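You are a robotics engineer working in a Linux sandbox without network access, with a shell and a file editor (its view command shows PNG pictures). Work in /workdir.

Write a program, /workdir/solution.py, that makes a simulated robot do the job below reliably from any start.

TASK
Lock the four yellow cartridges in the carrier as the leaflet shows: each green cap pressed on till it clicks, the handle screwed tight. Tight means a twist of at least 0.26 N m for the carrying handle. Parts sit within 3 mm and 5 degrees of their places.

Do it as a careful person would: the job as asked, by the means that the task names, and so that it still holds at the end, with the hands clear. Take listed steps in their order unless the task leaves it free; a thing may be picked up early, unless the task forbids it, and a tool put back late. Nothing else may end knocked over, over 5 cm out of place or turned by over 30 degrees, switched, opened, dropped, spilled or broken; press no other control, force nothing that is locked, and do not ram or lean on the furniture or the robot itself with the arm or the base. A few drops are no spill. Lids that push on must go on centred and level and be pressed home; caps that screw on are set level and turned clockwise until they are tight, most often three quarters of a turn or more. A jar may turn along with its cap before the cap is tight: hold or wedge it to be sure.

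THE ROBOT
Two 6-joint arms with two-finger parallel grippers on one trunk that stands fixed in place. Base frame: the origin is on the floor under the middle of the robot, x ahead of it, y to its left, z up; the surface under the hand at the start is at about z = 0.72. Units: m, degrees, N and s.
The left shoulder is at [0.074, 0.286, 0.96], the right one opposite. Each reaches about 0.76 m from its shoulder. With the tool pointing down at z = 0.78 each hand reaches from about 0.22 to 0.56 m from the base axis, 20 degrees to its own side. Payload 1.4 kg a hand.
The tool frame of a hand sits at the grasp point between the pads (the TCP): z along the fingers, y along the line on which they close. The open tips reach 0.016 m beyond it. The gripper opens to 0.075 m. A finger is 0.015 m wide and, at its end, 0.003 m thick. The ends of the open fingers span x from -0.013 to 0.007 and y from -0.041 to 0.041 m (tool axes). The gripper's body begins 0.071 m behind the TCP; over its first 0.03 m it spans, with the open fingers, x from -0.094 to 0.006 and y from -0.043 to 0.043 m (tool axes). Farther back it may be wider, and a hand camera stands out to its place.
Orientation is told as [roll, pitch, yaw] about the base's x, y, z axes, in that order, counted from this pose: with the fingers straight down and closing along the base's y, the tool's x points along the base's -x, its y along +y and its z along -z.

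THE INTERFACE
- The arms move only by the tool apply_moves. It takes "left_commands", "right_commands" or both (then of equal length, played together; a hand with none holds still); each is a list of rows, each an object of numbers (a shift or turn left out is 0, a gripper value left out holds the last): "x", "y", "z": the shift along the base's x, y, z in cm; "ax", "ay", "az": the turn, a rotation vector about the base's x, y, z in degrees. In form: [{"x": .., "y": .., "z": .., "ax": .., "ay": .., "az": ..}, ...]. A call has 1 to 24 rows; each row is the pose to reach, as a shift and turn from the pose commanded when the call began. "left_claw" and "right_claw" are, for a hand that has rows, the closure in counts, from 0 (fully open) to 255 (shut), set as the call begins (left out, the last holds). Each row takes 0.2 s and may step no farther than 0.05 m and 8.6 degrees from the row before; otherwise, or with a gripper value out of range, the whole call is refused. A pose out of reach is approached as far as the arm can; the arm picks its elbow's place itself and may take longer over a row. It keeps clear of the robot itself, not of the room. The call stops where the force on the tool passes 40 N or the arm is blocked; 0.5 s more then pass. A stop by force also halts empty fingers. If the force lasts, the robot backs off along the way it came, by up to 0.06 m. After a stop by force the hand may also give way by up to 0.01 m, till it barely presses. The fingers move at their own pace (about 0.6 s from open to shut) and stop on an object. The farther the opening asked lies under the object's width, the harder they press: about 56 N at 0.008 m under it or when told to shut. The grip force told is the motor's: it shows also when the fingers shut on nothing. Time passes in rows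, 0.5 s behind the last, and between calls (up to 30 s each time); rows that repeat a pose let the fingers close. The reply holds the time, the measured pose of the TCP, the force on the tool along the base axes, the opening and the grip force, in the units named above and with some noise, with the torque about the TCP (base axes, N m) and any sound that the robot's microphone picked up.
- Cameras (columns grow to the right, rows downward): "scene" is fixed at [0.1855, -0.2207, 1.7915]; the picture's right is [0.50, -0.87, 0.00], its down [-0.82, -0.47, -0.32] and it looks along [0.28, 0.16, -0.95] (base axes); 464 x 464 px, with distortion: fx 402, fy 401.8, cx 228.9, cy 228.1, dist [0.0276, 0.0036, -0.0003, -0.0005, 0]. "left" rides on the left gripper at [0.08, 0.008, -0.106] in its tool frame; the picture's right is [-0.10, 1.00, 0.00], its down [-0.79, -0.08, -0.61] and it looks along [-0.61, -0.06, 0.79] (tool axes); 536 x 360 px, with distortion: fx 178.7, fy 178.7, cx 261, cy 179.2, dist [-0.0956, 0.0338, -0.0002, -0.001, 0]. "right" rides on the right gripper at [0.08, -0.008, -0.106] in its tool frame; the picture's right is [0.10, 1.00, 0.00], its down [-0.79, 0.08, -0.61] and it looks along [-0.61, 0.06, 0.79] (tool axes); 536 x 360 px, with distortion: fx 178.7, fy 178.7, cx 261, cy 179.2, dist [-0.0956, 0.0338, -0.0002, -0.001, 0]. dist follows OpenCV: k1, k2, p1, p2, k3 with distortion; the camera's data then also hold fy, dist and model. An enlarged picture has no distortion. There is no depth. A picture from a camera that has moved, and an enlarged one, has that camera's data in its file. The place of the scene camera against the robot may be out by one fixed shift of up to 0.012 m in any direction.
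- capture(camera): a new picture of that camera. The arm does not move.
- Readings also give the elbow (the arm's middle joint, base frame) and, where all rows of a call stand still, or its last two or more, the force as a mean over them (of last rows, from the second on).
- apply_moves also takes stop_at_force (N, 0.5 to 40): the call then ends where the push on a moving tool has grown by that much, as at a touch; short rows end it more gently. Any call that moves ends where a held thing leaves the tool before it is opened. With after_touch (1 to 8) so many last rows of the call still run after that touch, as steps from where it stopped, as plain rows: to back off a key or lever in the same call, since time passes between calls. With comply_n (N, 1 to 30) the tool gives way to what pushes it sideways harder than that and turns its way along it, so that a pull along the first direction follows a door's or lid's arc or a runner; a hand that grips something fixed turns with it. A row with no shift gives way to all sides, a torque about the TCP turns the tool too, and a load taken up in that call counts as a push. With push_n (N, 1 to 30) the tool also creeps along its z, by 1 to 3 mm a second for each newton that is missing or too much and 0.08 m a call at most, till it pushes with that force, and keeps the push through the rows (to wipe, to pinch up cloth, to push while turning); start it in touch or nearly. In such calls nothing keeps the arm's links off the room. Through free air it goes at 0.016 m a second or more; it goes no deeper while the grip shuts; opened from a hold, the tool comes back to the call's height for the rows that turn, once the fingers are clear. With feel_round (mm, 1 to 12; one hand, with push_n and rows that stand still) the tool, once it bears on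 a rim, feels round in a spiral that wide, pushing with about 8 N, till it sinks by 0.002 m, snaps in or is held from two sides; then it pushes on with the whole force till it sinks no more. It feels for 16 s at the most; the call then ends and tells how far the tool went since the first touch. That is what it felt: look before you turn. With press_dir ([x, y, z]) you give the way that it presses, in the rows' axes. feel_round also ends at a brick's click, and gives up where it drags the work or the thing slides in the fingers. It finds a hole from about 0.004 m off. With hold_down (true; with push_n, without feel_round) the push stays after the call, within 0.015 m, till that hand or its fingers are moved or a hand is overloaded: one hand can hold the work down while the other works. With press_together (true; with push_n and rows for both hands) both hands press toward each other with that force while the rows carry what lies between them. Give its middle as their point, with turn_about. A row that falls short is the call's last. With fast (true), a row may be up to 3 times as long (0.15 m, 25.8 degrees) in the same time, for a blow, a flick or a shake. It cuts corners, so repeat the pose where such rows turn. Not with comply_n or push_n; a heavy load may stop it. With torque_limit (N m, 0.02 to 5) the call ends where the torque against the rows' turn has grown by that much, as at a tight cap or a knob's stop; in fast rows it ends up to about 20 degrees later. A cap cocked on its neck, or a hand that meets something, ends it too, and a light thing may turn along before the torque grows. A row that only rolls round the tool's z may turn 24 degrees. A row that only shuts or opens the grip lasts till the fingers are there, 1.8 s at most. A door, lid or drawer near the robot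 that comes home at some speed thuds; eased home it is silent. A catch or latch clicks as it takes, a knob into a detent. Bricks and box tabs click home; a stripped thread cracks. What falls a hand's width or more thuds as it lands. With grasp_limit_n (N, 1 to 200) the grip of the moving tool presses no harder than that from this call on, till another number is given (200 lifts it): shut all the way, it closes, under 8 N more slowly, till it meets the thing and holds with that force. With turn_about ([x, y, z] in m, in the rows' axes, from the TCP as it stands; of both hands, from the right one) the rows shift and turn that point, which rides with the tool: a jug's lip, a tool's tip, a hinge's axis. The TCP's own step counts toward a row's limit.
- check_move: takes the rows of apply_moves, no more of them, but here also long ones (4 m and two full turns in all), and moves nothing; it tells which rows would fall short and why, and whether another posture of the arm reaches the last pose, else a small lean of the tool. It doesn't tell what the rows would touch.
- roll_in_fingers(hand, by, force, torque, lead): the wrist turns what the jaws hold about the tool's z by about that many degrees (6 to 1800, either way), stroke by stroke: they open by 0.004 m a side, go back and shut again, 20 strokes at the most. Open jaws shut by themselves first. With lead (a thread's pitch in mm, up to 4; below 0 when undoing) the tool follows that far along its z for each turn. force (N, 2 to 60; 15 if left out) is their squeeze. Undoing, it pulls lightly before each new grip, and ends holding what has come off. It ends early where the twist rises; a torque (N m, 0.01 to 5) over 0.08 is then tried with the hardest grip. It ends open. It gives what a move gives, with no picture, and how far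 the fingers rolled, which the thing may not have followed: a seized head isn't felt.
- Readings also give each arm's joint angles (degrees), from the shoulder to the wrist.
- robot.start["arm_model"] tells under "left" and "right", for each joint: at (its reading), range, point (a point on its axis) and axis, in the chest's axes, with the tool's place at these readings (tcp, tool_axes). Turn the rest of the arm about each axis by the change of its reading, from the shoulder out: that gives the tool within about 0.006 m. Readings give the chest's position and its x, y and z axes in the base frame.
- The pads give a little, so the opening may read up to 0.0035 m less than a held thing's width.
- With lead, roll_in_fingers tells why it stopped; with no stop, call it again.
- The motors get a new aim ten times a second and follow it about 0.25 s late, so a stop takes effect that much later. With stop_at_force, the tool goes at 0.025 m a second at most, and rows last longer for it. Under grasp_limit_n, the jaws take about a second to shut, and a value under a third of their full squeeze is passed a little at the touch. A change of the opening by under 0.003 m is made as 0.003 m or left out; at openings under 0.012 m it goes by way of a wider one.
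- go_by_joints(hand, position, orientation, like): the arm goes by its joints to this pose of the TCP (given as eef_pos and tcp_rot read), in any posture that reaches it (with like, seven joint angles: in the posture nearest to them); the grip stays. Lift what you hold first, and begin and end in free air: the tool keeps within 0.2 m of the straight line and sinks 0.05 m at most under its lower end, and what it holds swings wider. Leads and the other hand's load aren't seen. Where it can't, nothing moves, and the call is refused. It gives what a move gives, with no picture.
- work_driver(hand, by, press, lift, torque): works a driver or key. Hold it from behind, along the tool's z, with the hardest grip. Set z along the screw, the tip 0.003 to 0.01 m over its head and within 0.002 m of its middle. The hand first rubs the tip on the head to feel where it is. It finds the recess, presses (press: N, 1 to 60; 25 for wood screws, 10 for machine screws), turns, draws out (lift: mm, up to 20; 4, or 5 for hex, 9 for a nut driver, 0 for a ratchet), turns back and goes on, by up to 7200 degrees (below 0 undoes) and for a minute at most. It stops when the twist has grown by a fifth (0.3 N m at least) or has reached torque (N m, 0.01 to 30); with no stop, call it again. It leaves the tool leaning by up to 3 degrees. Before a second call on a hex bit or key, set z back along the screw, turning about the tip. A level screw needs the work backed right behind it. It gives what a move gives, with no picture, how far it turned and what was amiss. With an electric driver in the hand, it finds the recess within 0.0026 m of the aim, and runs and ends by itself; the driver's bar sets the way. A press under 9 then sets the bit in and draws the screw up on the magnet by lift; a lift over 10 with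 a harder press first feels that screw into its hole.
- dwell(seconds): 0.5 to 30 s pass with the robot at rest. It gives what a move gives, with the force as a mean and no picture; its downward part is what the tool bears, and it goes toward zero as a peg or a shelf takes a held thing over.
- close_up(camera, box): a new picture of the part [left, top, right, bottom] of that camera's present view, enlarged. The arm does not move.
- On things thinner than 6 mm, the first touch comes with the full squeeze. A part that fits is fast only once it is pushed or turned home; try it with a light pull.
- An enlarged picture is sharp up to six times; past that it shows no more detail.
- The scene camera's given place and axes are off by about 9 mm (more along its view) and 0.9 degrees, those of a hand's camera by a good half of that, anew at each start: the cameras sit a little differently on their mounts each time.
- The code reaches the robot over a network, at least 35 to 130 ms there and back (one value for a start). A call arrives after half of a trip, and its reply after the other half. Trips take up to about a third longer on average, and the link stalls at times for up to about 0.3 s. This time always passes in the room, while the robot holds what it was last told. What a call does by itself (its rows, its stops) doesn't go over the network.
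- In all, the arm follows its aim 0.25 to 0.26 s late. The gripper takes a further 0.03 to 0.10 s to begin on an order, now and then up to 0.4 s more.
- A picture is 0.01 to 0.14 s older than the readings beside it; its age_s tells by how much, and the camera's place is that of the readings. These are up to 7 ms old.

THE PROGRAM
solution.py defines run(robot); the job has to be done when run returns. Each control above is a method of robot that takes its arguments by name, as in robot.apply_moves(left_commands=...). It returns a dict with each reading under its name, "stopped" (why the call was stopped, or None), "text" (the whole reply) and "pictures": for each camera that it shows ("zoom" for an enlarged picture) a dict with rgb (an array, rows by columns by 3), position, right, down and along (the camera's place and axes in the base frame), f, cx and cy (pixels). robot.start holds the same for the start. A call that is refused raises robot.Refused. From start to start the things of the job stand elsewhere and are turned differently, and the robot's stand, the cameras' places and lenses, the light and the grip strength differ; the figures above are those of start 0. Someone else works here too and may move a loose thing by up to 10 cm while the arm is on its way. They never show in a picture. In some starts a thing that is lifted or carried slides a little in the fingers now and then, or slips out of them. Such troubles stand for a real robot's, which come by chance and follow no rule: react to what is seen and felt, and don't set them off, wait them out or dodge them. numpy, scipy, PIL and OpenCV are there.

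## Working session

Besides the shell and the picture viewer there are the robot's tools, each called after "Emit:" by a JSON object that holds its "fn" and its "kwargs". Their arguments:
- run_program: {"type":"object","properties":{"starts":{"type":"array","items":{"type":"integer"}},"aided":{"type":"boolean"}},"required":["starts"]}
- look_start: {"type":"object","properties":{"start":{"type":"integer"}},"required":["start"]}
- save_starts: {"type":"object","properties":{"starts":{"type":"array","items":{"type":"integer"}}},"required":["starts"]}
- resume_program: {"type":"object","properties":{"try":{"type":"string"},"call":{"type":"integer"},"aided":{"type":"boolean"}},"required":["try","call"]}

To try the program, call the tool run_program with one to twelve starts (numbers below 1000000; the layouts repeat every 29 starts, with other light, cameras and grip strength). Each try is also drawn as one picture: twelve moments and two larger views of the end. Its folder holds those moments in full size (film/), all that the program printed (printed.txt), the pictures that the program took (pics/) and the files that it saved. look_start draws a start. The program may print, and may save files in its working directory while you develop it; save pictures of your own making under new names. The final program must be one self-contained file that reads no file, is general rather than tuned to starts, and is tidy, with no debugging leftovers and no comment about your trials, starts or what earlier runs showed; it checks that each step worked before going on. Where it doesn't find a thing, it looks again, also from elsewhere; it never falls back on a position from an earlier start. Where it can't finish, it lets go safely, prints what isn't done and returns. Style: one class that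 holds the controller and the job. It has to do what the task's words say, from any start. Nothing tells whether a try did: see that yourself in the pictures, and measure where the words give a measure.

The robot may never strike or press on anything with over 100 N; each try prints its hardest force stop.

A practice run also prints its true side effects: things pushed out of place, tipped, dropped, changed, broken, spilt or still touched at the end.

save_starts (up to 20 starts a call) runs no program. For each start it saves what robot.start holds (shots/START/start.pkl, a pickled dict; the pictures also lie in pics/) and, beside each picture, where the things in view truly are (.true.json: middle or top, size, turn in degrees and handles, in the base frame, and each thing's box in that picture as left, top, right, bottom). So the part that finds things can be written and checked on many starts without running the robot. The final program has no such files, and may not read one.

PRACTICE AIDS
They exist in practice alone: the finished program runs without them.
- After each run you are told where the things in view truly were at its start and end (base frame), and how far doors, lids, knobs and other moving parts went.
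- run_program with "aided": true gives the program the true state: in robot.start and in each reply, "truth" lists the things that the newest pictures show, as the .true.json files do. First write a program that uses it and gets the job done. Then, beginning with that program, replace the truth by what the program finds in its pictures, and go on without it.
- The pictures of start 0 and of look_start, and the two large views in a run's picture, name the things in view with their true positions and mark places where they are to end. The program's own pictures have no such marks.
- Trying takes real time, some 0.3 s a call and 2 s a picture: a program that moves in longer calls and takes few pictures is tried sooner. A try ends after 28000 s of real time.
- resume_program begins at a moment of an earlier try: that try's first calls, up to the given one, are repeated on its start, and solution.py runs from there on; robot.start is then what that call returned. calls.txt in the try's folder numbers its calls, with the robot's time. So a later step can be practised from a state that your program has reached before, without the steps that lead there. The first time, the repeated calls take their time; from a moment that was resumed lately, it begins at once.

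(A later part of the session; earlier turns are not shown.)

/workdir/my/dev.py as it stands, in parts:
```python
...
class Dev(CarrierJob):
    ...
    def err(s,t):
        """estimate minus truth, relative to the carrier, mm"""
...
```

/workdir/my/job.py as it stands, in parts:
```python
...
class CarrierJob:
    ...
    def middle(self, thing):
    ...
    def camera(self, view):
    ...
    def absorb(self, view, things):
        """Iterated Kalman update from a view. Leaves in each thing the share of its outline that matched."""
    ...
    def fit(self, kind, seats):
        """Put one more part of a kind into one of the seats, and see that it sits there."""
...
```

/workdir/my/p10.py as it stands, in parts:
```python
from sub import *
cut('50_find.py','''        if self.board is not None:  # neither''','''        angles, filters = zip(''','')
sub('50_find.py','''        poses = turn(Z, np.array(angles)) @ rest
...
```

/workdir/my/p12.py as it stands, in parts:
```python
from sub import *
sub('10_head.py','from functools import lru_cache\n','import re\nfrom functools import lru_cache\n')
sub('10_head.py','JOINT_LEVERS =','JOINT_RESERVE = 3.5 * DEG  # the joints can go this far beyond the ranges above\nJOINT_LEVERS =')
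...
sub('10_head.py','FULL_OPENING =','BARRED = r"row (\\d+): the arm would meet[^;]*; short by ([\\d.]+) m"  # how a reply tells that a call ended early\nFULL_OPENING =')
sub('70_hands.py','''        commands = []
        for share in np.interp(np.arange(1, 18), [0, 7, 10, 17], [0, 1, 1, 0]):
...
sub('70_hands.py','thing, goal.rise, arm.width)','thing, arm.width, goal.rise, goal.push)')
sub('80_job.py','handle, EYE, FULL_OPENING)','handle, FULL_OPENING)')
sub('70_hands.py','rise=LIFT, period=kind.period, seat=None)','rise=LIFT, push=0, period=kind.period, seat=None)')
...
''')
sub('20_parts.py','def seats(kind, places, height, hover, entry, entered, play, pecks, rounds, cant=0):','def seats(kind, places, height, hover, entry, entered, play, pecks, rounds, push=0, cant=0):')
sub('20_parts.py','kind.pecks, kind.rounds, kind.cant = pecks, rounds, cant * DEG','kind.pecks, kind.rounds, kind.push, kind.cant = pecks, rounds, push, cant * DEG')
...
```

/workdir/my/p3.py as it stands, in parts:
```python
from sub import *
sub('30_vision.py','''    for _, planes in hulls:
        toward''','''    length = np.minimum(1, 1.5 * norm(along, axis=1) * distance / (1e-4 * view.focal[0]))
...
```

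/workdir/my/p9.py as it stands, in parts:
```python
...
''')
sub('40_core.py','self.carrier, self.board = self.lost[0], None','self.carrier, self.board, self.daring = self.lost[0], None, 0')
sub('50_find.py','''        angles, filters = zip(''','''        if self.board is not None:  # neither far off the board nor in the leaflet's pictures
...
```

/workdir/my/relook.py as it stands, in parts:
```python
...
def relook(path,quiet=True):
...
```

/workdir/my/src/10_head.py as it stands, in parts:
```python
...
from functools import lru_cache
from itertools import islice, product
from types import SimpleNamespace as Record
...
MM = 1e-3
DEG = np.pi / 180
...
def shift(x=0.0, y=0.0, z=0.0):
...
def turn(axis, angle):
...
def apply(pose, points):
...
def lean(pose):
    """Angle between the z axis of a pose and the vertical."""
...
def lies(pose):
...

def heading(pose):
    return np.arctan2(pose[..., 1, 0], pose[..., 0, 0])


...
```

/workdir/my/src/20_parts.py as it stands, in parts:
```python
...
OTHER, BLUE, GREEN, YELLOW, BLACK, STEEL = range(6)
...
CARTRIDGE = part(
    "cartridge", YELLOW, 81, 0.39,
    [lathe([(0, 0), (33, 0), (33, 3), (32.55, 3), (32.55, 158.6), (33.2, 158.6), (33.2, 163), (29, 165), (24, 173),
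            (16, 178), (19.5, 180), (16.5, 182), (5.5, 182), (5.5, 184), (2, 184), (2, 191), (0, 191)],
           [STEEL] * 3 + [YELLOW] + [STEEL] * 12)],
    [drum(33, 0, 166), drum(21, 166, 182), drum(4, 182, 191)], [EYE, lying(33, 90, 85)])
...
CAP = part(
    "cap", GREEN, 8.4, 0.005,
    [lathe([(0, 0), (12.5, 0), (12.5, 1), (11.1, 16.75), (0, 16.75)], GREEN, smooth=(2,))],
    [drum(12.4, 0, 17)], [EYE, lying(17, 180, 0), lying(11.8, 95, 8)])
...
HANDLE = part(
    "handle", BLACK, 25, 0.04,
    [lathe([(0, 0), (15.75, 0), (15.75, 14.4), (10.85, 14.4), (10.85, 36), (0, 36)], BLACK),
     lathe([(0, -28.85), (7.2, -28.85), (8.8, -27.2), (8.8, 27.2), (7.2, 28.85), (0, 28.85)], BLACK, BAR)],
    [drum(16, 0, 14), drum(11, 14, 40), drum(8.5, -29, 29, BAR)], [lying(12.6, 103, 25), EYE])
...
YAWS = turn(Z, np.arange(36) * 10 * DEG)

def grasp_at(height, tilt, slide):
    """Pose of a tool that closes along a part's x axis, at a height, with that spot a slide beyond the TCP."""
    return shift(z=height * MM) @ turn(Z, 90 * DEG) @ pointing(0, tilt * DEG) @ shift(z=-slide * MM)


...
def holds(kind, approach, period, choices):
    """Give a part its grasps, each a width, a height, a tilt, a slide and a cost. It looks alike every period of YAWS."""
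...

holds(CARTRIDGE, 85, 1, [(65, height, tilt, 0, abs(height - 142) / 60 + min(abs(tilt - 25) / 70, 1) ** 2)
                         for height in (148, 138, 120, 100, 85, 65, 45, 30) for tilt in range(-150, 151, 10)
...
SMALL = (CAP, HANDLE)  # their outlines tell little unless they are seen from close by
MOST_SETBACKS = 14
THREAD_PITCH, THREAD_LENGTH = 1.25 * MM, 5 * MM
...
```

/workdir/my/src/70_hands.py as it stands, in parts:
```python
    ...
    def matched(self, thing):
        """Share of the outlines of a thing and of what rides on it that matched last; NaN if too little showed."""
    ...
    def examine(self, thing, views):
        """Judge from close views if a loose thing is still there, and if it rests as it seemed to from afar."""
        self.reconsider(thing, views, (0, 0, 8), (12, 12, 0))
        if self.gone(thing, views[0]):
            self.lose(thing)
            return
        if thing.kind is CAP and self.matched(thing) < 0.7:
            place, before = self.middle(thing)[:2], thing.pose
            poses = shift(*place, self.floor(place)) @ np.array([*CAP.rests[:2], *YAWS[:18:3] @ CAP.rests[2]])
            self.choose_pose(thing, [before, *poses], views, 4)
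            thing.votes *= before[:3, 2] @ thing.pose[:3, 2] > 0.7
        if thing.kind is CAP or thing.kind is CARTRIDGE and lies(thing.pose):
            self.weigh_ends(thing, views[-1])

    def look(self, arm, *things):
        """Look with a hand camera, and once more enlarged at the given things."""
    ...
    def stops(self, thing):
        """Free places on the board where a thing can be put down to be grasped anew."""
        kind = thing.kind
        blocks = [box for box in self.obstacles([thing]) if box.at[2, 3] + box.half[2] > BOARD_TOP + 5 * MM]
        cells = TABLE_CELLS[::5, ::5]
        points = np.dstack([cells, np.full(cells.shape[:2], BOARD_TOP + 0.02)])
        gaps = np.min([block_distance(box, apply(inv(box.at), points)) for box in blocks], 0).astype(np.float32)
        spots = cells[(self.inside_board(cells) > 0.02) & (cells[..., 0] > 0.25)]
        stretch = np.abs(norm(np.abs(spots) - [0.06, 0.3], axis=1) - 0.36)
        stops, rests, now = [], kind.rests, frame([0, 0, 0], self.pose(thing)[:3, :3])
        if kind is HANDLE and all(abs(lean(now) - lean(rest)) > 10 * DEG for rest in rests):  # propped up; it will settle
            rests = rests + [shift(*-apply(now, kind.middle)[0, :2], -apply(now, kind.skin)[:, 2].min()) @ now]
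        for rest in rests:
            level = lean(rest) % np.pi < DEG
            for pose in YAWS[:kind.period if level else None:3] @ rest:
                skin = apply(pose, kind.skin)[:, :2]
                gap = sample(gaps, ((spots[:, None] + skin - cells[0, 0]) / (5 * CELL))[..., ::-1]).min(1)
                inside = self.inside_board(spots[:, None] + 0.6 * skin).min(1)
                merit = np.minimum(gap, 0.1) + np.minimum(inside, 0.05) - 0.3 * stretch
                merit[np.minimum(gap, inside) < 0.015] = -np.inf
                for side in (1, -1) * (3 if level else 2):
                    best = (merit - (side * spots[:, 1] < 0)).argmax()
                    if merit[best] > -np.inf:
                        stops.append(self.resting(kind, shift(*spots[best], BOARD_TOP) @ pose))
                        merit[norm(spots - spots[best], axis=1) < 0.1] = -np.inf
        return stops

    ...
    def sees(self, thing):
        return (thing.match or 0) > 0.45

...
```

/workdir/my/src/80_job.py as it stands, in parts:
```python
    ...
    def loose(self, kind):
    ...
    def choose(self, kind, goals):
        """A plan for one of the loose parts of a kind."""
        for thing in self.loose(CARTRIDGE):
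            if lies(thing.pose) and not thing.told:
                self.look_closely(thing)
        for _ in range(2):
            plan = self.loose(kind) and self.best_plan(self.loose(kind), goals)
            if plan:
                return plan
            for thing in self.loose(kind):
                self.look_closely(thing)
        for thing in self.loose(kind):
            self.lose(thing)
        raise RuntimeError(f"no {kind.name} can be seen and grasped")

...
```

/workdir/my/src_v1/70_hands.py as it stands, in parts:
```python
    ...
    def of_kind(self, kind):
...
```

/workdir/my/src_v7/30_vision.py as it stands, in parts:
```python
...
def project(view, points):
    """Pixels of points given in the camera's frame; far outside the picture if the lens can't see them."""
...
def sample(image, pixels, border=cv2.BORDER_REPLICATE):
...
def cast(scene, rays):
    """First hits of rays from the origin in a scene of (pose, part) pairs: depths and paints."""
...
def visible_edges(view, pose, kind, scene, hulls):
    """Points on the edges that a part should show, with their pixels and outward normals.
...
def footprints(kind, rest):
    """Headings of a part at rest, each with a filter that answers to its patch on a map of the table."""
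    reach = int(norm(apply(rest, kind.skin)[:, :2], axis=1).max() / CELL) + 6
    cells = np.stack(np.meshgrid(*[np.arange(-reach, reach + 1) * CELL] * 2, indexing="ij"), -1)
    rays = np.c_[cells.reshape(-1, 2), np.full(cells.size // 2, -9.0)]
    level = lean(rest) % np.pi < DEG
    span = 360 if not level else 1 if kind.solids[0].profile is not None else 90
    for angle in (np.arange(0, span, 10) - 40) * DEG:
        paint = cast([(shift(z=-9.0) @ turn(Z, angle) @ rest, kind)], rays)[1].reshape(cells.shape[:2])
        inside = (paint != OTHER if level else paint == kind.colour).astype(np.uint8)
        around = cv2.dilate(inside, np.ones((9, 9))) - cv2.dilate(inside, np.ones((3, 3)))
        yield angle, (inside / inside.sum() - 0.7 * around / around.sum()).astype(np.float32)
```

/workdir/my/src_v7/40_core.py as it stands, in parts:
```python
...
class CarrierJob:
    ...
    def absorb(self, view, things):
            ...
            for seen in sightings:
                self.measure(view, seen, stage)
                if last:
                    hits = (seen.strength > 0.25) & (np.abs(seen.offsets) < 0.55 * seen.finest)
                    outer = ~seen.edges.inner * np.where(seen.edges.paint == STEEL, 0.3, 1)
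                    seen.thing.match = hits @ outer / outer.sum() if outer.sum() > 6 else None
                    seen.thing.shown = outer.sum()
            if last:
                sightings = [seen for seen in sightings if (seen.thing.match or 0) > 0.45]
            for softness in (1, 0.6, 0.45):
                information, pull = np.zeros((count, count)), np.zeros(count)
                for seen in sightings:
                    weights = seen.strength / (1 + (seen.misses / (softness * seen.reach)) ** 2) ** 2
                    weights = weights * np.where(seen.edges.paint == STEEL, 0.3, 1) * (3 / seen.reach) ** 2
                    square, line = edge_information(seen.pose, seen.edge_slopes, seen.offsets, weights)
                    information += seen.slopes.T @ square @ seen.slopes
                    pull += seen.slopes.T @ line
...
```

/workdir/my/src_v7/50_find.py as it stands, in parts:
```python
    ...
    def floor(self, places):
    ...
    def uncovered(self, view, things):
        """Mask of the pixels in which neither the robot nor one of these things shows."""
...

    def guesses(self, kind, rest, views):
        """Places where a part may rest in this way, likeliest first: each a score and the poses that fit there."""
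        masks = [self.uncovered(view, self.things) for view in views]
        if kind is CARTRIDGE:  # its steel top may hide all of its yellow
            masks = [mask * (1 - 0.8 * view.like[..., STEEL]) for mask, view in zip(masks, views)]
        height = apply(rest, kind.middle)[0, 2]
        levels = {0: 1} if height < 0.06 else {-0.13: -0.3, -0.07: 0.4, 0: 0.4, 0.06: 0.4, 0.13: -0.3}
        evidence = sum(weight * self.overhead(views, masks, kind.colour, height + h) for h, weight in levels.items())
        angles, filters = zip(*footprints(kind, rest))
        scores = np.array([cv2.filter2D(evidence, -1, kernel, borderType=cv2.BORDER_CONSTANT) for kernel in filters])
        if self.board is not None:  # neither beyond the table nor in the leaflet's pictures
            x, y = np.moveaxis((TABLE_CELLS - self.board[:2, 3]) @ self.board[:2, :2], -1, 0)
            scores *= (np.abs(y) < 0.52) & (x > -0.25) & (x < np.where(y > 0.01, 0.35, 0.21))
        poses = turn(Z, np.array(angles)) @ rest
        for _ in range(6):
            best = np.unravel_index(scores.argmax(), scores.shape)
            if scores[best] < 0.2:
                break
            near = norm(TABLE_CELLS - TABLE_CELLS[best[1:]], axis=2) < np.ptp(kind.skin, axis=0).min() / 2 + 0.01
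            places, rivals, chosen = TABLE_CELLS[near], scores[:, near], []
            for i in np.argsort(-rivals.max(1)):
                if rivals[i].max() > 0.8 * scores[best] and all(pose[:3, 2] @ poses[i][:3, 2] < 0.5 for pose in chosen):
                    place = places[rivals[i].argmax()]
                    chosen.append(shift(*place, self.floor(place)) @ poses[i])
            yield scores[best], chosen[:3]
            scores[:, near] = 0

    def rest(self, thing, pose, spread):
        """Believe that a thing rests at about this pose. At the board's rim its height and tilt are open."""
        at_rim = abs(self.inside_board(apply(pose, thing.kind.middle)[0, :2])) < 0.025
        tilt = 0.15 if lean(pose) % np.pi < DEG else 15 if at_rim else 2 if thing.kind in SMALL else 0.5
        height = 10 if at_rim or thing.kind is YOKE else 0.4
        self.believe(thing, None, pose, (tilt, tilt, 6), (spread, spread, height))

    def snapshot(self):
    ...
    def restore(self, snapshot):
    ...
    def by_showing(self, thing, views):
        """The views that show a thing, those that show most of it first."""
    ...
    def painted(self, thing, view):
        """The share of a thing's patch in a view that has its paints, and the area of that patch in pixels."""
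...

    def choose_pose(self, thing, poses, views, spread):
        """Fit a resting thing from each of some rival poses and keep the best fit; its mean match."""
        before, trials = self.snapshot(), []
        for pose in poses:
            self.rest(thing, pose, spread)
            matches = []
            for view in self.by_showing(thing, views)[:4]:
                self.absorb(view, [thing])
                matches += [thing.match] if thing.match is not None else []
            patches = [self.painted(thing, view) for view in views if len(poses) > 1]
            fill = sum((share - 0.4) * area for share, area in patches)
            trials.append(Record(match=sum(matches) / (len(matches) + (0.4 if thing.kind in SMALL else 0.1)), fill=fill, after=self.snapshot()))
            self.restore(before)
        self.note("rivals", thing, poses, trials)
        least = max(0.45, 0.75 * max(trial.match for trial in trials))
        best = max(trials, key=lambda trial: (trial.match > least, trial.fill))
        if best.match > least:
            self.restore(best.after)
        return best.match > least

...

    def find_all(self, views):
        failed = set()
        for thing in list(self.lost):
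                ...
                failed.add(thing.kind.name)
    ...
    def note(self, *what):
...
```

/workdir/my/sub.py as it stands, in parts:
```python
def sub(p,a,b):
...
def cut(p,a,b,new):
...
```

```bash
cd /workdir/my; python3 mo.py 040_start39 3 0.9 404 406 409 410 411 416 419 423 431; ls ../runs/040_start39/look04* | tr '\n' ' '; cat t_find.py; cat t_all_looks.py
```

```text
../runs/040_start39/look0402.pkl ../runs/040_start39/look0404.pkl ../runs/040_start39/look0410.pkl ../runs/040_start39/look0411.pkl ../runs/040_start39/look0416.pkl ../runs/040_start39/look0420.pkl ../runs/040_start39/look0421.pkl ../runs/040_start39/look0427.pkl ../runs/040_start39/look0443.pkl ../runs/040_start39/look0446.pkl ../runs/040_start39/look0451.pkl ../runs/040_start39/look0454.pkl ../runs/040_start39/look0464.pkl ../runs/040_start39/look0473.pkl ../runs/040_start39/look0474.pkl from dev import *
import dev,glob
from cams import start_truth
V='-v' in sys.argv
class D(CarrierJob):
    def note(s,*w):
        if V and w[0]=='rivals' and w[1].kind is HANDLE: print('   guess',w[1].kind.name,w[2][0][:3,3]*1000,[(round(lean(p)/DEG),round(np.arctan2(p[1,2],p[0,2])/DEG),round(float(m.match),2),round(m.fill)) for p,m in zip(w[2],w[3])])
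def load(path):
    views,start=pickle.load(open(path,'rb'));J=D(Record(start=start))
    for v in views: v.load=(6,UP,0);v.arm=J.arms[v.arm=='right'];v.image=v.image.astype(np.float32);v.like=likeness(v.image)
    for v in views:
        v.hand=[wrap(b) for _,b in arm_lumps(v.arm.side,0.075)[-4:]];o=J.other(v.arm);L=J.true_links(o,PARKED);v.beside=[wrap(b,L[l]) for l,b in arm_lumps(o.side,0.075)]+[PLATFORM]
    for a in J.arms: J.balance_white([v for v in views if v.arm is a][0])
    for v in views: v.image=(v.image/v.arm.white).astype(np.float32);v.like=likeness(v.image)
    return J,views
def compare(J,truth):
    out=[];b=[o for o in truth if o['name']=='carrier base'][0];off=apply(J.pose(J.carrier),np.array([0,0,.108]))[0]-b['centre']
    for o in truth:
        k=NAMES.get(o['name'])
        if k is None or k is CARRIER: continue
        c=[(apply(J.pose(t),np.array([0,0,CEN[k.name]/1000]))[0]-off-o['centre'],J.pose(t)) for t in J.things if t.kind is k]
        if not c: out.append(k.name+' MISSING');continue
        e,M=min(c,key=lambda e:norm(e[0]));x=f'{k.name[:3]} {norm(e)*1000:.1f}'
        if o['tilt'] or lean(M)>0.1: x+=f"(t{lean(M)/DEG-o['tilt']:.0f},h{(np.degrees(np.arctan2(M[1,2],M[0,2]))-(o['yaw'] if k is not CARTRIDGE else abs(o['yaw']))+270)%360-180:.0f})"
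        elif norm(e)<0.005: continue
        out.append(x)
    return ' '.join(out)
if __name__=='__main__':
  for s in [a for a in sys.argv[1:] if a[0]!='-']:
    J,views=load(sorted(glob.glob(f'../runs/*_start{s}/views.pkl'))[-1]);t0=time.time()
    J.find_carrier(views);J.board=J.carrier.pose@shift(*BOARD_MIDDLE);J.find_all(views);J.refit(views);m=[]
    for h in J.of_kind(HANDLE):
        for v in views: J.absorb(v,[h]);m+=[h.match] if h.match is not None else []
    print(s,compare(J,start_truth(int(s))),np.round(m,2).tolist(),f'{time.time()-t0:.0f}s',flush=True)
"""replay all saved looks; print stats of match and error per kind"""
from relook import *
import re,collections
out=[]
dev.log=lambda *a:out.append(' '.join(map(str,a)))
res={}
for pat in sys.argv[2:]:
  for f in looks(pat):
    J,arm,things=relook(f)
    if not things: continue
    out.clear()
    try: J.look(arm,*things)
    except KeyError: continue
    t=things[0];e=re.search(r'err\[(.*?)\]',J.err(t)) if t in J.things else None
    res[f[14:]]=(t.kind.name,t.on is arm,t.match,np.array(e.group(1).split(),float) if e else None)
pickle.dump(res,open(f'/tmp/looks_{sys.argv[1]}.pkl','wb'))
by=collections.defaultdict(list)
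for k,(n,h,m,e) in res.items():
    if e is not None: by[n,h].append([m or 0,norm(e[:2]),abs(e[2])])
for k,v in sorted(by.items()):
    v=np.array(v);print(k,len(v),'match q',np.quantile(v[:,0],[0,.1,.5]).round(2).tolist(),'xy',np.quantile(v[:,1],[.5,.9,1]).round(1),'z',np.quantile(v[:,2],[.5,.9,1]).round(1))
```

View /workdir/my/a.png

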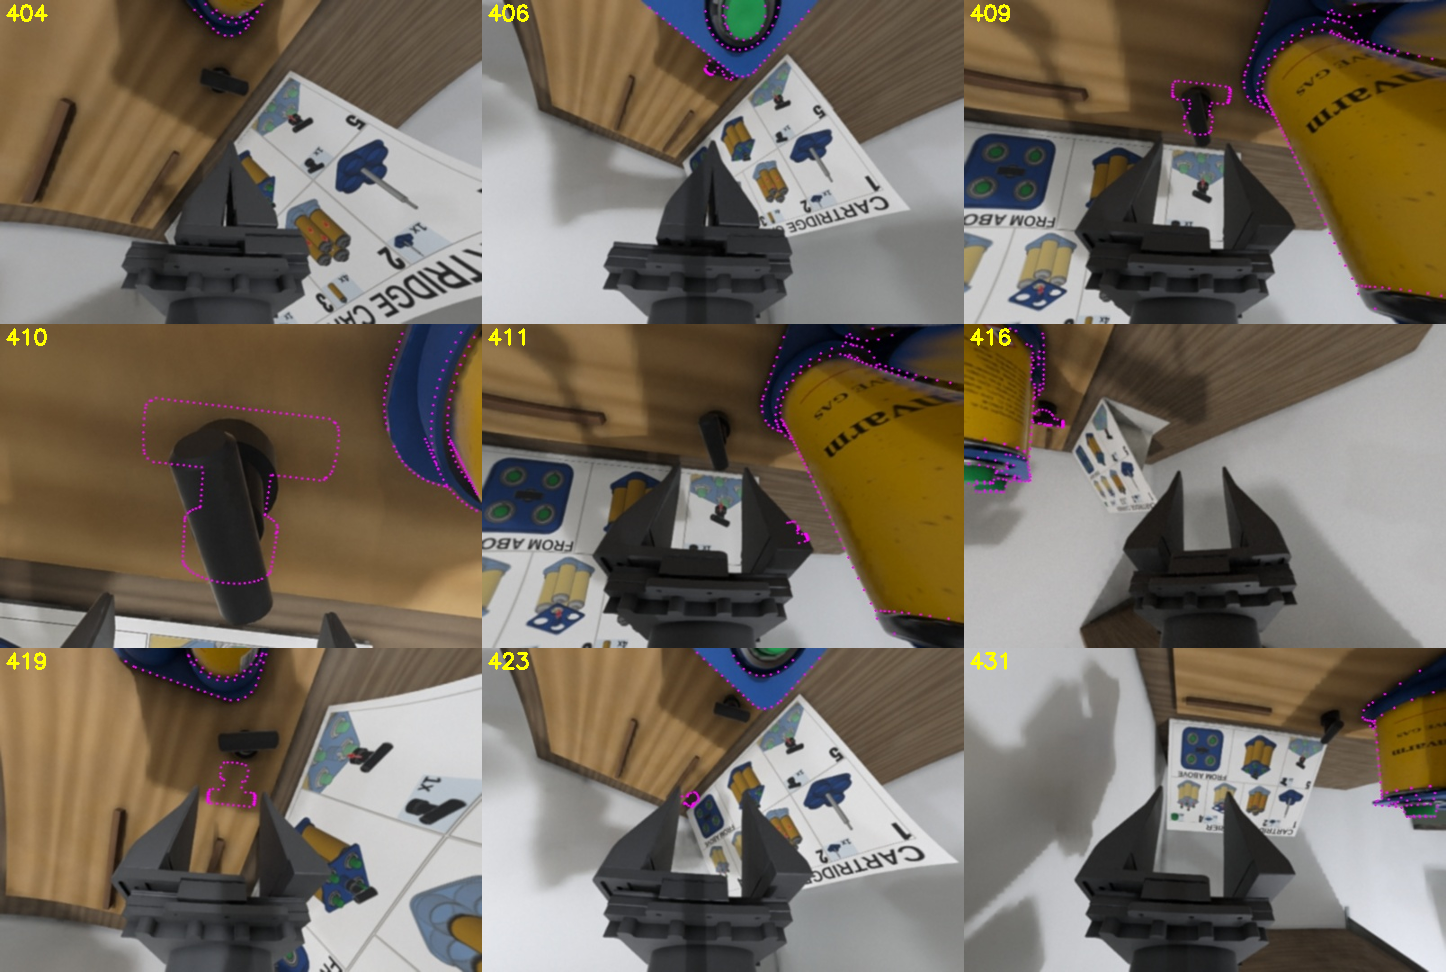

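```bash
cd /workdir/my; cp -r src src_v8; cat > p13.py <<'EOF'
from sub import *
sub('30_vision.py','''    level = lean(rest) % np.pi < DEG
    span = 360 if not level else 1 if kind.solids[0].profile is not None else 90
    for angle in (np.arange(0, span, 10) - 40) * DEG:
        paint = cast([(shift(z=-9.0) @ turn(Z, angle) @ rest, kind)], rays)[1].reshape(cells.shape[:2])
        inside = (paint != OTHER if level else paint == kind.colour).astype(np.uint8)
        around = cv2.dilate(inside, np.ones((9, 9))) - cv2.dilate(inside, np.ones((3, 3)))
        yield angle, (inside / inside.sum() - 0.7 * around / around.sum()).astype(np.float32)''','''    for pose in turn(Z, -40 * DEG) @ turnings(kind, rest):
        paint = cast([(shift(z=-9.0) @ pose, kind)], rays)[1].reshape(cells.shape[:2])
        inside = (paint != OTHER if stands(rest) else paint == kind.colour).astype(np.uint8)
        around = cv2.dilate(inside, np.ones((9, 9))) - cv2.dilate(inside, np.ones((3, 3)))
        yield pose, (inside / inside.sum() - 0.7 * around / around.sum()).astype(np.float32)''')
sub('30_vision.py','"""Headings of a part at rest, each with','"""Poses of a part at rest, each with')
sub('10_head.py','''def heading(pose):''','''def stands(pose):
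    return lean(pose) % np.pi < DEG


def heading(pose):''')
sub('20_parts.py','''def grasp_at(''','''def turnings(kind, rest, step=1):
    """The poses that look different as a resting part is turned on the spot."""
    return YAWS[:kind.period if stands(rest) else None:step] @ rest


def grasp_at(''')
sub('20_parts.py','''holds(CARTRIDGE, 85''','''CARRIER.period = 9
holds(CARTRIDGE, 85''')
sub('50_find.py','''        angles, filters = zip(*footprints(kind, rest))''','''        poses, filters = zip(*footprints(kind, rest))''')
sub('50_find.py','''        poses = turn(Z, np.array(angles)) @ rest
''','')
sub('50_find.py','0.15 if lean(pose) % np.pi < DEG else','0.15 if stands(pose) else')
sub('70_hands.py','''            level = lean(rest) % np.pi < DEG
            for pose in YAWS[:kind.period if level else None:3] @ rest:''','''            for pose in turnings(kind, rest, 3):''')
sub('70_hands.py','(3 if level else 2)','(3 if stands(rest) else 2)')
cut('50_find.py','    def choose_pose(','    def find_all(','''    def likeliest(self, thing, view):
        """Of all the ways in which a small thing can rest near its place, those whose outlines suit a view best."""
        kind, place, to_camera = thing.kind, self.middle(thing)[:2], inv(self.camera(view)[0])
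        like = cv2.GaussianBlur(view.like[..., kind.colour], (0, 0), 1)
        clear = self.uncovered(view, [other for other in self.things if other is not thing])
        steps, ranked = shift(*np.array(list(product(np.arange(-12, 13) * 2 * MM, repeat=2))).T), []
        for rest in kind.rests:
            trials = []
            for pose in shift(*place, self.floor(place)) @ turnings(kind, rest, 2):
                edges = visible_edges(view, to_camera @ pose, kind, [(to_camera @ pose, kind)], [])
                if (outer := ~edges.inner).any():
                    pixels = project(view, apply(to_camera @ steps @ pose, edges.points[outer]))
                    band = edges.normals[outer] * max(2, 2 * MM * view.focal[0] / norm((to_camera @ pose)[:3, 3]))
                    contrast = sample(like, pixels - band) - sample(like, pixels + band)
                    scores = (sample(clear, pixels, cv2.BORDER_CONSTANT) * (contrast - 0.2)).sum(1)
                    trials.append((scores.max(), steps[scores.argmax()] @ pose))
            ranked += [pose for _, pose in sorted(trials, key=lambda trial: -trial[0])[:2]]
        return ranked

    def choose_pose(self, thing, poses, views, spread):
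        """Fit a resting thing from each of some rival poses and keep the best fit. False if none fits."""
        before, trials = self.snapshot(), []
        for pose in poses:
            self.rest(thing, pose, spread)
            matches = []
            for view in self.by_showing(thing, views)[:4]:
                self.absorb(view, [thing])
                matches += [thing.match] if thing.match is not None else []
            fill = sum((share - 0.4) * area for share, area in (self.painted(thing, view) for view in views))
            match = sum(matches) / (len(matches) + (0.4 if thing.kind in SMALL else 0.1))
            trials.append(Record(match=match * (fill > 0), fill=fill, after=self.snapshot()))
            self.restore(before)
        self.note("rivals", thing, poses, trials)
        least = max(0.45, 0.75 * max(trial.match for trial in trials))
        best = max(trials, key=lambda trial: (trial.match > least, trial.fill))
        if best.match > least:
            self.restore(best.after)
        return best.match > least

    def find(self, thing, views, spread=8):
        """Search the views for a lost thing, among what isn't one of the known things."""
        for rest in thing.kind.rests:
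            guesses = list(self.guesses(thing.kind, rest, views))
            self.things.append(thing)
            for _, poses in guesses:
                if thing.kind is HANDLE:
                    self.rest(thing, poses[0], spread)
                    poses += [pose for view in self.by_showing(thing, views)[:1] for pose in self.likeliest(thing, view)]
                if self.choose_pose(thing, poses, views, spread):
                    self.lost.remove(thing)
                    return True
            self.things.remove(thing)
        return False

''')
sub('70_hands.py','''        if thing.kind is CAP and self.matched(thing) < 0.7:
            place, before = self.middle(thing)[:2], thing.pose
            poses = shift(*place, self.floor(place)) @ np.array([*CAP.rests[:2], *YAWS[:18:3] @ CAP.rests[2]])
            self.choose_pose(thing, [before, *poses], views, 4)
''','''        if thing.kind in SMALL and self.matched(thing) < 0.7:
            before = thing.pose
            self.choose_pose(thing, [before, *self.likeliest(thing, views[0])], views, 4)
''')
EOF
python3 p13.py && python3 build.py; cat > t_drop.py <<'EOF'
from relook import *
dev.log=lambda *a:print(*a) if '-v' in sys.argv else None
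for n in [a for a in sys.argv[2:] if a[0]!='-']:
    J,arm,things=relook(f'/workdir/runs/{sys.argv[1]}/look{int(n):04d}.pkl');t0=time.time()
    try: views=J.look(arm,*things)
    except KeyError: print(n,'no zoom');continue
    for t in things:
        if t in J.things and t.on is None: J.examine(t,views)
    print(n,[t.kind.name for t in things],[f'm{t.match} {J.err(t)}' for t in J.of_kind(HANDLE)],f'{time.time()-t0:.1f}s')
EOF
export OMP_NUM_THREADS=1; python3 t_drop.py 040_start39 404 410 411 416 420 421 427 443 446 451 454 464 473 474
```

```text
1980 lines
404 [] ['m0.96 err[-0.6  0.4  0.3] true[  92.  -125.    -0.5] tilt 0.0/0 yaw 22.0'] 1.2s
410 ['handle'] ['m0.9166666666666666 err[-1.5  0.8  0.3] true[  92.  -125.    -0.5] tilt 0.0/0 yaw 22.0'] 1.3s
411 [] ['m0.8775510204081632 err[ 13.8   3.5 -14.9] true[  92.  -125.    -0.5] tilt 0.0/0 yaw 22.0'] 0.8s
416 [] ['m0.7352941176470589 err[  2.7 -50.2 -11.4] true[  92.  -125.    -0.5] tilt 103.1/0 yaw 22.0'] 0.9s
420 ['handle'] [] 0.5s
421 [] ['m0.6666666666666666 err[ -99.9 -216.   -11.4] true[  92.  -125.    -0.5] tilt 102.8/0 yaw 22.0'] 0.8s
427 [] [] 0.3s
443 ['handle'] ['m0.9464285714285714 err[0.1 0.4 0.1] true[  92.  -125.    -0.5] tilt 0.1/0 yaw 22.0'] 1.3s
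446 ['handle'] ['m0.9444444444444444 err[-0.2  0.4  0. ] true[  92.  -125.    -0.5] tilt 0.1/0 yaw 22.0'] 1.4s
451 ['handle'] ['m0.059322033898305086 err[ -7.1  13.3 -12.7] true[  93.  -121.    30.5] tilt 103.1/1 yaw 24.0'] 0.4s
454 ['handle'] ['m0.11965811965811966 err[  0.7  13.7 -12.4] true[  19.  -188.    32.5] tilt 103.2/1 yaw -2.0'] 0.7s
464 ['handle'] ['m1.0 err[-0.4 -1.1  0.1] true[  21.  -189.    -0.5] tilt 0.0/0 yaw -3.0'] 1.3s
473 ['handle'] ['m0.9787234042553191 err[-0.7  0.8  0.4] true[  21.  -189.    -0.5] tilt 0.0/0 yaw -3.0'] 1.1s
474 [] ['m0.9361702127659575 err[-0.7  0.8  0.4] true[  21.  -189.    -0.5] tilt 0.0/0 yaw -3.0'] 0.8s
```

```bash
cd /workdir/my; cat > p14.py <<'EOF'
from sub import *
cut('50_find.py','    def choose_pose(','    def find_all(','''    def best_fit(self, thing, poses, views, spread):
        """Fit a resting thing from each of some rival poses. Gives the best fit: its match and the beliefs after it."""
        before, trials = self.snapshot(), []
        for pose in poses:
            self.rest(thing, pose, spread)
            matches = []
            for view in self.by_showing(thing, views)[:4]:
                self.absorb(view, [thing])
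                matches += [thing.match] if thing.match is not None else []
            fill = sum((share - 0.4) * area for share, area in (self.painted(thing, view) for view in views))
            match = sum(matches) / (len(matches) + (0.4 if thing.kind in SMALL else 0.1))
            trials.append(Record(match=match * (fill > 0), fill=fill, after=self.snapshot()))
            self.restore(before)
        self.note("rivals", thing, poses, trials)
        least = max(FAIR_MATCH, 0.75 * max(trial.match for trial in trials))
        return max(trials, key=lambda trial: (trial.match > least, trial.fill))

    def find(self, thing, views, spread=8):
        """Search the views for a lost thing, among what isn't one of the known things."""
        known, fits = list(self.things), []
        self.things.append(thing)
        for _, poses in chain.from_iterable(self.guesses(thing.kind, rest, views, known) for rest in thing.kind.rests):
            if thing.kind is HANDLE:
                self.rest(thing, poses[0], spread)
                poses += [pose for view in self.by_showing(thing, views)[:1] for pose in self.likeliest(thing, view)]
            fits.append(self.best_fit(thing, poses, views, spread))
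            if fits[-1].match > (0.6 if thing.kind is HANDLE else FAIR_MATCH):  # shadows can look much like the handle
                break
        best = max(fits, key=lambda fit: fit.match, default=None)
        if best and best.match > FAIR_MATCH:
            self.restore(best.after)
            self.lost.remove(thing)
        else:
            self.things.remove(thing)
        return thing in self.things

''')
sub('50_find.py','def guesses(self, kind, rest, views):','def guesses(self, kind, rest, views, known=()):')
sub('50_find.py','masks = [self.uncovered(view, self.things) for view in views]','masks = [self.uncovered(view, known) for view in views]')
sub('10_head.py','import islice, product','import chain, islice, product')
sub('20_parts.py','MOST_SETBACKS = 14','FAIR_MATCH = 0.45  # a thing counts as seen if this share of its outline is found\nMOST_SETBACKS = 14')
sub('40_core.py','(seen.thing.match or 0) > 0.45]','(seen.thing.match or 0) > FAIR_MATCH]')
sub('70_hands.py','return (thing.match or 0) > 0.45','return (thing.match or 0) > FAIR_MATCH')
sub('70_hands.py','''            before = thing.pose
            self.choose_pose(thing, [before, *self.likeliest(thing, views[0])], views, 4)
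''','''            before = thing.pose
            best = self.best_fit(thing, [before, *self.likeliest(thing, views[0])], views, 4)
            if best.match > FAIR_MATCH:
                self.restore(best.after)
''')
sub('80_job.py','''        for thing in self.loose(CARTRIDGE):
            if lies(thing.pose) and not thing.told:
''','''        for thing in self.loose(kind):
            if abs(lean(thing.pose) - lean(kind.rests[0])) > 45 * DEG and not thing.told:
''')
EOF
python3 p14.py && python3 build.py; export OMP_NUM_THREADS=1; python3 t_drop.py 040_start39 404 410 411 416 420 421 427 443 446  464 473 474; (python3 t_find.py 0 1 2 3 4 5 6 7 8 9 > /tmp/f1.txt 2>&1 &  python3 t_find.py 10 11 12 13 14 15 16 17 18 19 > /tmp/f2.txt 2>&1; wait; cat /tmp/f1.txt /tmp/f2.txt | cut -c1-200)
```

```text
1984 lines
404 [] ['m0.96 err[-0.6  0.4  0.3] true[  92.  -125.    -0.5] tilt 0.0/0 yaw 22.0'] 1.2s
410 ['handle'] ['m0.9166666666666666 err[-1.5  0.8  0.3] true[  92.  -125.    -0.5] tilt 0.0/0 yaw 22.0'] 1.3s
411 [] ['m0.8775510204081632 err[ 13.8   3.5 -14.9] true[  92.  -125.    -0.5] tilt 0.0/0 yaw 22.0'] 0.7s
416 [] ['m0.972972972972973 err[-1.1 -1.4  0.4] true[  92.  -125.    -0.5] tilt 0.0/0 yaw 22.0'] 1.2s
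420 ['handle'] [] 0.4s
421 [] ['m0.96 err[-0.7 -0.3  0.4] true[  92.  -125.    -0.5] tilt 0.0/0 yaw 22.0'] 1.1s
427 [] [] 0.3s
443 ['handle'] ['m0.9464285714285714 err[0.1 0.4 0.1] true[  92.  -125.    -0.5] tilt 0.1/0 yaw 22.0'] 1.2s
446 ['handle'] ['m0.9444444444444444 err[-0.2  0.4  0. ] true[  92.  -125.    -0.5] tilt 0.1/0 yaw 22.0'] 1.2s
464 ['handle'] ['m1.0 err[-0.4 -1.1  0.1] true[  21.  -189.    -0.5] tilt 0.0/0 yaw -3.0'] 1.2s
473 ['handle'] ['m0.9787234042553191 err[-0.7  0.8  0.4] true[  21.  -189.    -0.5] tilt 0.0/0 yaw -3.0'] 1.0s
474 [] ['m0.9361702127659575 err[-0.7  0.8  0.4] true[  21.  -189.    -0.5] tilt 0.0/0 yaw -3.0'] 0.7s
0 car 28.5(t0,h-180) han 2.2(t1,h1) [0.93, 0.81, 0.88, 0.79, 0.78, 0.89] 10s
1 car 27.9(t0,h-180) han 0.9(t-2,h0) [0.95, 0.72, 0.94, 0.87, 0.82, 0.84, 0.48] 10s
Traceback (most recent call last):
  File "/workdir/my/t_find.py", line 30, in <module>
    J,views=load(sorted(glob.glob(f'../runs/*_start{s}/views.pkl'))[-1]);t0=time.time()
                 ~~~~~~~~~~~~~~~~~~~~~~~~~~~~~~~~~~~~~~~~~~~~~~~~~~^^^^
IndexError: list index out of range
10 han 0.6(t0,h0) [0.95, 0.91, 0.96, 0.86, 0.98, 0.9] 10s
Traceback (most recent call last):
  File "/workdir/my/t_find.py", line 30, in <module>
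    J,views=load(sorted(glob.glob(f'../runs/*_start{s}/views.pkl'))[-1]);t0=time.time()
                 ~~~~~~~~~~~~~~~~~~~~~~~~~~~~~~~~~~~~~~~~~~~~~~~~~~^^^^
IndexError: list index out of range
```

```bash
cd /workdir/my; export OMP_NUM_THREADS=1; L=$(ls ../runs/*/views.pkl | sed 's/.*start\([0-9]*\).*/\1/' | sort -nu | tr '\n' ' '); echo $L; A=$(echo $L | tr ' ' '\n' | awk 'NR%2' | tr '\n' ' '); B=$(echo $L | tr ' ' '\n' | awk 'NR%2==0' | tr '\n' ' '); (python3 t_find.py $A > /tmp/f1.txt 2>&1 &  python3 t_find.py $B > /tmp/f2.txt 2>&1; wait; cat /tmp/f1.txt /tmp/f2.txt | sort -n | cut -c1-200)
```

```text
0 1 3 4 6 10 12 13 14 15 19
0 car 28.5(t0,h-180) han 2.2(t1,h1) [0.93, 0.81, 0.88, 0.79, 0.78, 0.89] 10s
1 car 27.9(t0,h-180) han 0.9(t-2,h0) [0.95, 0.72, 0.94, 0.87, 0.82, 0.84, 0.48] 10s
3 car 2.3(t0,h1) han 0.8(t-1,h-0) [0.89, 0.0, 0.97, 0.81, 0.73, 0.6, 0.05, 0.44] 10s
4 car 25.1(t0,h179) car 2.9(t-0,h-1) han 1.1(t-0,h-0) [0.47, 0.94, 0.94, 0.65, 0.7] 12s
6 car 26.5(t0,h174) han 1.6(t0,h-1) [1.0, 0.84, 0.95, 0.83, 0.87, 0.94, 1.0] 10s
10 han 0.6(t0,h0) [0.95, 0.91, 0.96, 0.86, 0.98, 0.9] 9s
12 han 2.0(t-1,h-1) [0.0, 0.54, 0.96, 1.0, 0.88, 0.94, 0.93] 7s
13 han 1.9(t1,h0) [0.84, 0.92, 0.69, 0.79, 0.64, 0.78, 0.65, 0.84, 0.62] 8s
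14 han 1.8(t2,h-1) [0.79, 0.74, 0.56, 0.9, 1.0, 0.82, 0.9, 0.89, 0.68] 17s
15 han 1.3(t-2,h1) cap 1.3(t-180,h25) [0.19, 0.0, 0.89, 0.86, 0.63, 0.87, 1.0] 7s
19 car 30.6(t0,h176) han 2.4(t-0,h1) [1.0, 0.62, 0.98, 0.98, 0.94, 1.0, 0.81, 0.0] 8s
```

```bash
cd /workdir/my; grep -n -E "look cap|RECONS|PECK|SEATED cap|PLAN cap|press" ../runs/040_start41/log.txt | awk -F'#' '{split($2,a," "); if (a[1]+0>270 && a[1]+0<380) print}' | cut -c1-190; grep -h RECONS ../runs/03[6-9]*/log.txt ../runs/040*/log.txt | cut -c1-110 | grep -v carrier | head -60
```

```text
137:  #276 t390 look cap m0.94 p0.90 err[-2.   1.6 -0.2] true[-128. -217.    0.] tilt 0.1/0 yaw -60.0
140:  #282 t395 look cap m1.00 p0.89 err[-1.8  1.  -0.6] true[-130. -217.   38.] tilt 0.9/0 yaw -60.0 hand[ 4.  -0.  22.2]
141:  #285 t400 look cap m0.33 p0.92 err[ 1.5 -0.4  0.2] true[-40.  39. 217.] tilt 0.6/1 yaw -90.0 hand[ 4.3  0.  22.3]
142:  #285 t400 RECONSIDERED cap 0.33->0.73 err[-2.5 -2.2  2.4] true[-40.  39. 217.] tilt 2.9/1 yaw -90.0
147:   #293 t412 press at[-1.2  0.4  1.4] lean[0.2 0.2] F[6.8 6.3 4. ]
148:  #293 t412 PECK aim[0. 0.] touched[-1.2  0.4] h1.4
152:   #306 t428 press at[1.4 1.  3. ] lean[-0.3 -0.6] F[-4.3 -4.4  2.4]
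153:  #306 t428 PECK aim[ 0.5 -0.2] touched[2.4 0.6] h3.0
154:  #310 t431 look cap m0.73 p0.95 err[-3.  -0.6  1.1] true[-35.  42. 211.] tilt 0.5/3 yaw -88.0 hand[ 7.1  0.3 18.6]
158:   #318 t442 press at[-0.3 -1.   0.1] lean[-0.2  0.6] F[-6.9 -7.  -3.4]
159:  #318 t442 PECK aim[ 0.5 -0.2] touched[-0.1 -1.7] h0.1
163:   #324 t452 press at[-0.5 -0.   0.6] lean[ 0.2 -0.2] F[2.7 3.1 2.1]
164:  #324 t452 PECK aim[0.5 0.2] touched[-0.1  0.3] h0.6
165:  #327 t454 look cap m0.45 p0.96 err[-3.   0.2  0.8] true[-38.  41. 208.] tilt 0.4/0 yaw -85.0 hand[ 7.   0.3 18.3]
166:  #327 t454 RECONSIDERED cap 0.45->0.82 err[-2.6  0.2  1.8] true[-38.  41. 208.] tilt 4.2/0 yaw -85.0
171:   #340 t468 press at[2.9 2.6 4. ] lean[-1.1 -0.6] F[2.  1.6 4.8]
172:  #340 t468 PECK aim[ 1.  -0.5] touched[4.1 2.1] h4.0
178:   #352 t482 press at[-0.4  2.3  1.5] lean[-0.6  0. ] F[1.6 0.7 3.7]
179:  #357 t486 look cap m0.80 p0.98 err[-1.8 -0.4  1.2] true[-38.  42. 189.] tilt 0.4/1 yaw -82.0
180:#357 t486 SEATED cap err[-1.6 -1.4 -0.1] true[-38.  42. 189.] tilt 0.1/1 yaw -82.0
182:#357 t486 PLAN cap at[ 497.7 -261.7  743.2] right cost 2.0 w23 tilt 20 -> seat[446.1 -81.2 924.3] lean 0
183:  #361 t492 look cap m0.98 p0.93 err[-2.1 -0.9 -0.5] true[  93. -220.    0.] tilt 0.1/0 yaw -135.0
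185:  #365 t495 look cap m1.00 p0.93 err[-1.9 -0.9 -0.5] true[  93. -220.    0.] tilt 0.1/0 yaw -135.0
188:  #370 t499 look cap m1.00 p0.92 err[-1.9 -0.8 -0.8] true[  95. -220.   36.] tilt 0.9/1 yaw -135.0 hand[ 4.2  0.2 23.5]
189:  #373 t502 look cap m1.00 p0.95 err[-0.5  0.2 -0.2] true[ 38. -40. 219.] tilt 0.6/2 yaw -150.0 hand[ 4.1  0.2 23.2]
194:   #379 t513 press at[ 0.5 -0.1 -0.3] lean[-0.6  0.5] F[4.4 2.7 2. ]
  #126 t194 RECONSIDERED cartridge 0.73->0.91 err[ 0.2 -0.9 -0.4] true[-45.   46.   51.5] tilt 4.3/5 yaw -52.0
  #165 t254 RECONSIDERED cartridge 0.64->0.87 err[-3.7  0.5 -0.6] true[-31.  327.  -30.5] tilt 90.6/90 yaw 30.
  #114 t177 RECONSIDERED cartridge 0.69->0.93 err[ 0.3 -1.1  0.4] true[-43.   46.   54.5] tilt 5.3/6 yaw 145.0
  #164 t263 RECONSIDERED cartridge 0.66->0.95 err[-1.7  1.2  1.1] true[-43.  247.  -33.5] tilt 89.4/90 yaw 29.
  #126 t192 RECONSIDERED cartridge 0.56->0.76 err[ 4.8 -1.2 -1.7] true[283.  242.  -44.5] tilt 91.2/90 yaw 91.
  #170 t255 RECONSIDERED cartridge 0.66->0.84 err[ 0.4  1.3 -0.1] true[-43.   43.   43.5] tilt 6.3/5 yaw 144.0
  #125 t171 RECONSIDERED cartridge 0.69->0.93 err[-0.7  1.4 -0. ] true[ 45.  -48.   56.5] tilt 5.6/6 yaw 22.0
  #70 t114 RECONSIDERED cartridge 0.69->0.91 err[-0.3  0.   1.2] true[ 43.  -53.   54.5] tilt 6.4/6 yaw 26.0
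  #195 t304 RECONSIDERED cartridge 0.67->0.89 err[-2.9 -1.6 -1.1] true[-45.  -45.   38.5] tilt 4.4/6 yaw -56.0
  #115 t160 RECONSIDERED cartridge 0.72->0.91 err[-1.6  1.3  0.8] true[ 48.  -49.   53.5] tilt 5.3/7 yaw 23.0
  #184 t259 RECONSIDERED cartridge 0.75->0.93 err[ 2. -2.  1.] true[279.  370.  -44.5] tilt 89.6/90 yaw -94.0
  #188 t269 RECONSIDERED cartridge 0.47->0.73 err[-0.   0.2  3.6] true[-138.  -228.   -23.5] tilt 88.3/90 yaw 
  #83 t135 RECONSIDERED cartridge 0.63->0.84 err[-0.3  0.   0.8] true[42.  44.  55.5] tilt 5.0/6 yaw 62.0
  #153 t238 RECONSIDERED cartridge 0.60->0.81 err[ 0.7 -1.4  0.2] true[-115.   307.    34.5] tilt 1.9/0 yaw 8.
  #42 t75 RECONSIDERED cartridge 0.55->0.84 err[ 0.2 -0.2  1.1] true[ 43.  -49.   52.5] tilt 4.7/4 yaw 57.0
  #181 t272 RECONSIDERED yoke plate 0.57->0.84 err[ 0.8 -1.7 -0.1] true[  0.   0. 230.] tilt 1.0/1 yaw -2.0
  #36 t69 RECONSIDERED cartridge 0.78->0.96 err[ 1.1  5.9 -0.3] true[283.  264.  -77.5] tilt 90.2/90 yaw -92.0
  #159 t250 RECONSIDERED cartridge 0.48->0.74 err[2.3 2.3 0.3] true[287.  265.  -38.5] tilt 89.7/90 yaw -92.0
  #171 t266 RECONSIDERED cartridge 0.38->0.70 err[-2.7  0.9 -1.2] true[ -6.  353.  -61.5] tilt 90.0/90 yaw -12
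  #39 t68 RECONSIDERED cartridge 0.26->0.57 err[ 0.2  0.6 38.7] true[-55.  148.    2.5] tilt 1.9/2 yaw 52.0
  #83 t176 RECONSIDERED cartridge 0.13->0.82 err[ 0.3 -0.4 -1.7] true[93.  69.  27.5] tilt 21.1/19 yaw 33.0
  #134 t298 RECONSIDERED cartridge 0.17->0.55 err[-1.3  2.  -1.1] true[43.   0.  33.5] tilt 10.2/9 yaw 31.0
  #139 t306 RECONSIDERED cartridge 0.08->0.74 err[-62.8 157.1   1.3] true[-54.  166.   -0.5] tilt 0.2/0 yaw 7.
  #139 t306 RECONSIDERED cartridge 0.07->0.93 err[-23.2 -22.6   0.9] true[170.  277.   -0.5] tilt 0.1/0 yaw -6
  #140 t306 RECONSIDERED cartridge 0.30->0.55 err[ 46.2 -13.5  17. ] true[-53.  166.   -0.5] tilt 15.9/0 yaw 7
  #140 t306 RECONSIDERED cartridge 0.55->0.79 err[ 44.7 -18.6  15.2] true[-53.  166.   -0.5] tilt 23.1/0 yaw 7
  #149 t332 RECONSIDERED cartridge 0.14->0.87 err[-76.8 192.3   1.3] true[-29.  128.   -0.5] tilt 0.2/0 yaw 7.
  #149 t332 RECONSIDERED cartridge 0.14->0.77 err[-45.8   0.5   0.9] true[195.  239.   -0.5] tilt 0.1/0 yaw -6
  #154 t344 RECONSIDERED cartridge 0.30->0.69 err[-80.5 183.5   1.3] true[-29.  128.   -0.5] tilt 0.2/0 yaw 7.
  #204 t441 RECONSIDERED cartridge 0.14->0.62 err[ 19.3 123.4 -61.6] true[-29.  128.   -0.5] tilt 90.0/0 yaw 7
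  #210 t455 RECONSIDERED cartridge 0.04->0.74 err[-24.5 138.  -61.6] true[-29.  128.   -0.5] tilt 90.0/0 yaw 7
  #214 t464 RECONSIDERED cartridge 0.00->0.62 err[ -8.4 106.8 -61.6] true[-29.  128.   -0.5] tilt 90.1/0 yaw 7
  #219 t468 RECONSIDERED cartridge 0.53->0.82 err[-80.8 184.6  -0.5] true[-20.  216.  234.5] tilt 13.9/14 yaw 
  #240 t497 RECONSIDERED cartridge 0.64->0.83 err[-62.9  44.3 143.3] true[195.  239.   -0.5] tilt 2.2/0 yaw -6
  #82 t130 RECONSIDERED cartridge 0.73->0.90 err[1.2 1.2 0.6] true[41.  46.  51.5] tilt 5.6/7 yaw 132.0
  #196 t290 RECONSIDERED yoke plate 0.79->0.97 err[-21.  -70.5   0.3] true[ 18.  70. 236.] tilt 1.2/1 yaw -55.
  #179 t267 RECONSIDERED cartridge 0.62->0.92 err[-3.1 -2.4 -1.6] true[-46.  -50.   50.5] tilt 3.8/7 yaw -47.0
  #156 t250 RECONSIDERED cartridge 0.36->0.88 err[-0.2  0.5  0.3] true[-49.  -46.   41.5] tilt 7.4/8 yaw -125.
  #285 t400 RECONSIDERED cap 0.33->0.73 err[-2.5 -2.2  2.4] true[-40.  39. 217.] tilt 2.9/1 yaw -90.0
  #327 t454 RECONSIDERED cap 0.45->0.82 err[-2.6  0.2  1.8] true[-38.  41. 208.] tilt 4.2/0 yaw -85.0
  #148 t231 RECONSIDERED cartridge 0.69->0.87 err[-0.6 -1.2  0.7] true[-49.  -48.   52.5] tilt 4.6/6 yaw -29.0
  #140 t210 RECONSIDERED cartridge 0.46->0.64 err[ 6.1 -1.   1.6] true[-38.  354.   30.5] tilt 0.5/1 yaw 63.0
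  #77 t127 RECONSIDERED cartridge 0.69->0.88 err[1.5 2.1 1.5] true[-140.   217.    35.5] tilt 0.1/1 yaw 113.0
  #150 t240 RECONSIDERED cartridge 0.19->0.80 err[-2.5 -0.5 -1.1] true[-48.  -48.   42.5] tilt 5.7/7 yaw -62.0
```

```bash
cd /workdir/my; python3 mo.py 040_start41 3 0.95 282 284 285 309 310 327
```

```text
(no output)
```

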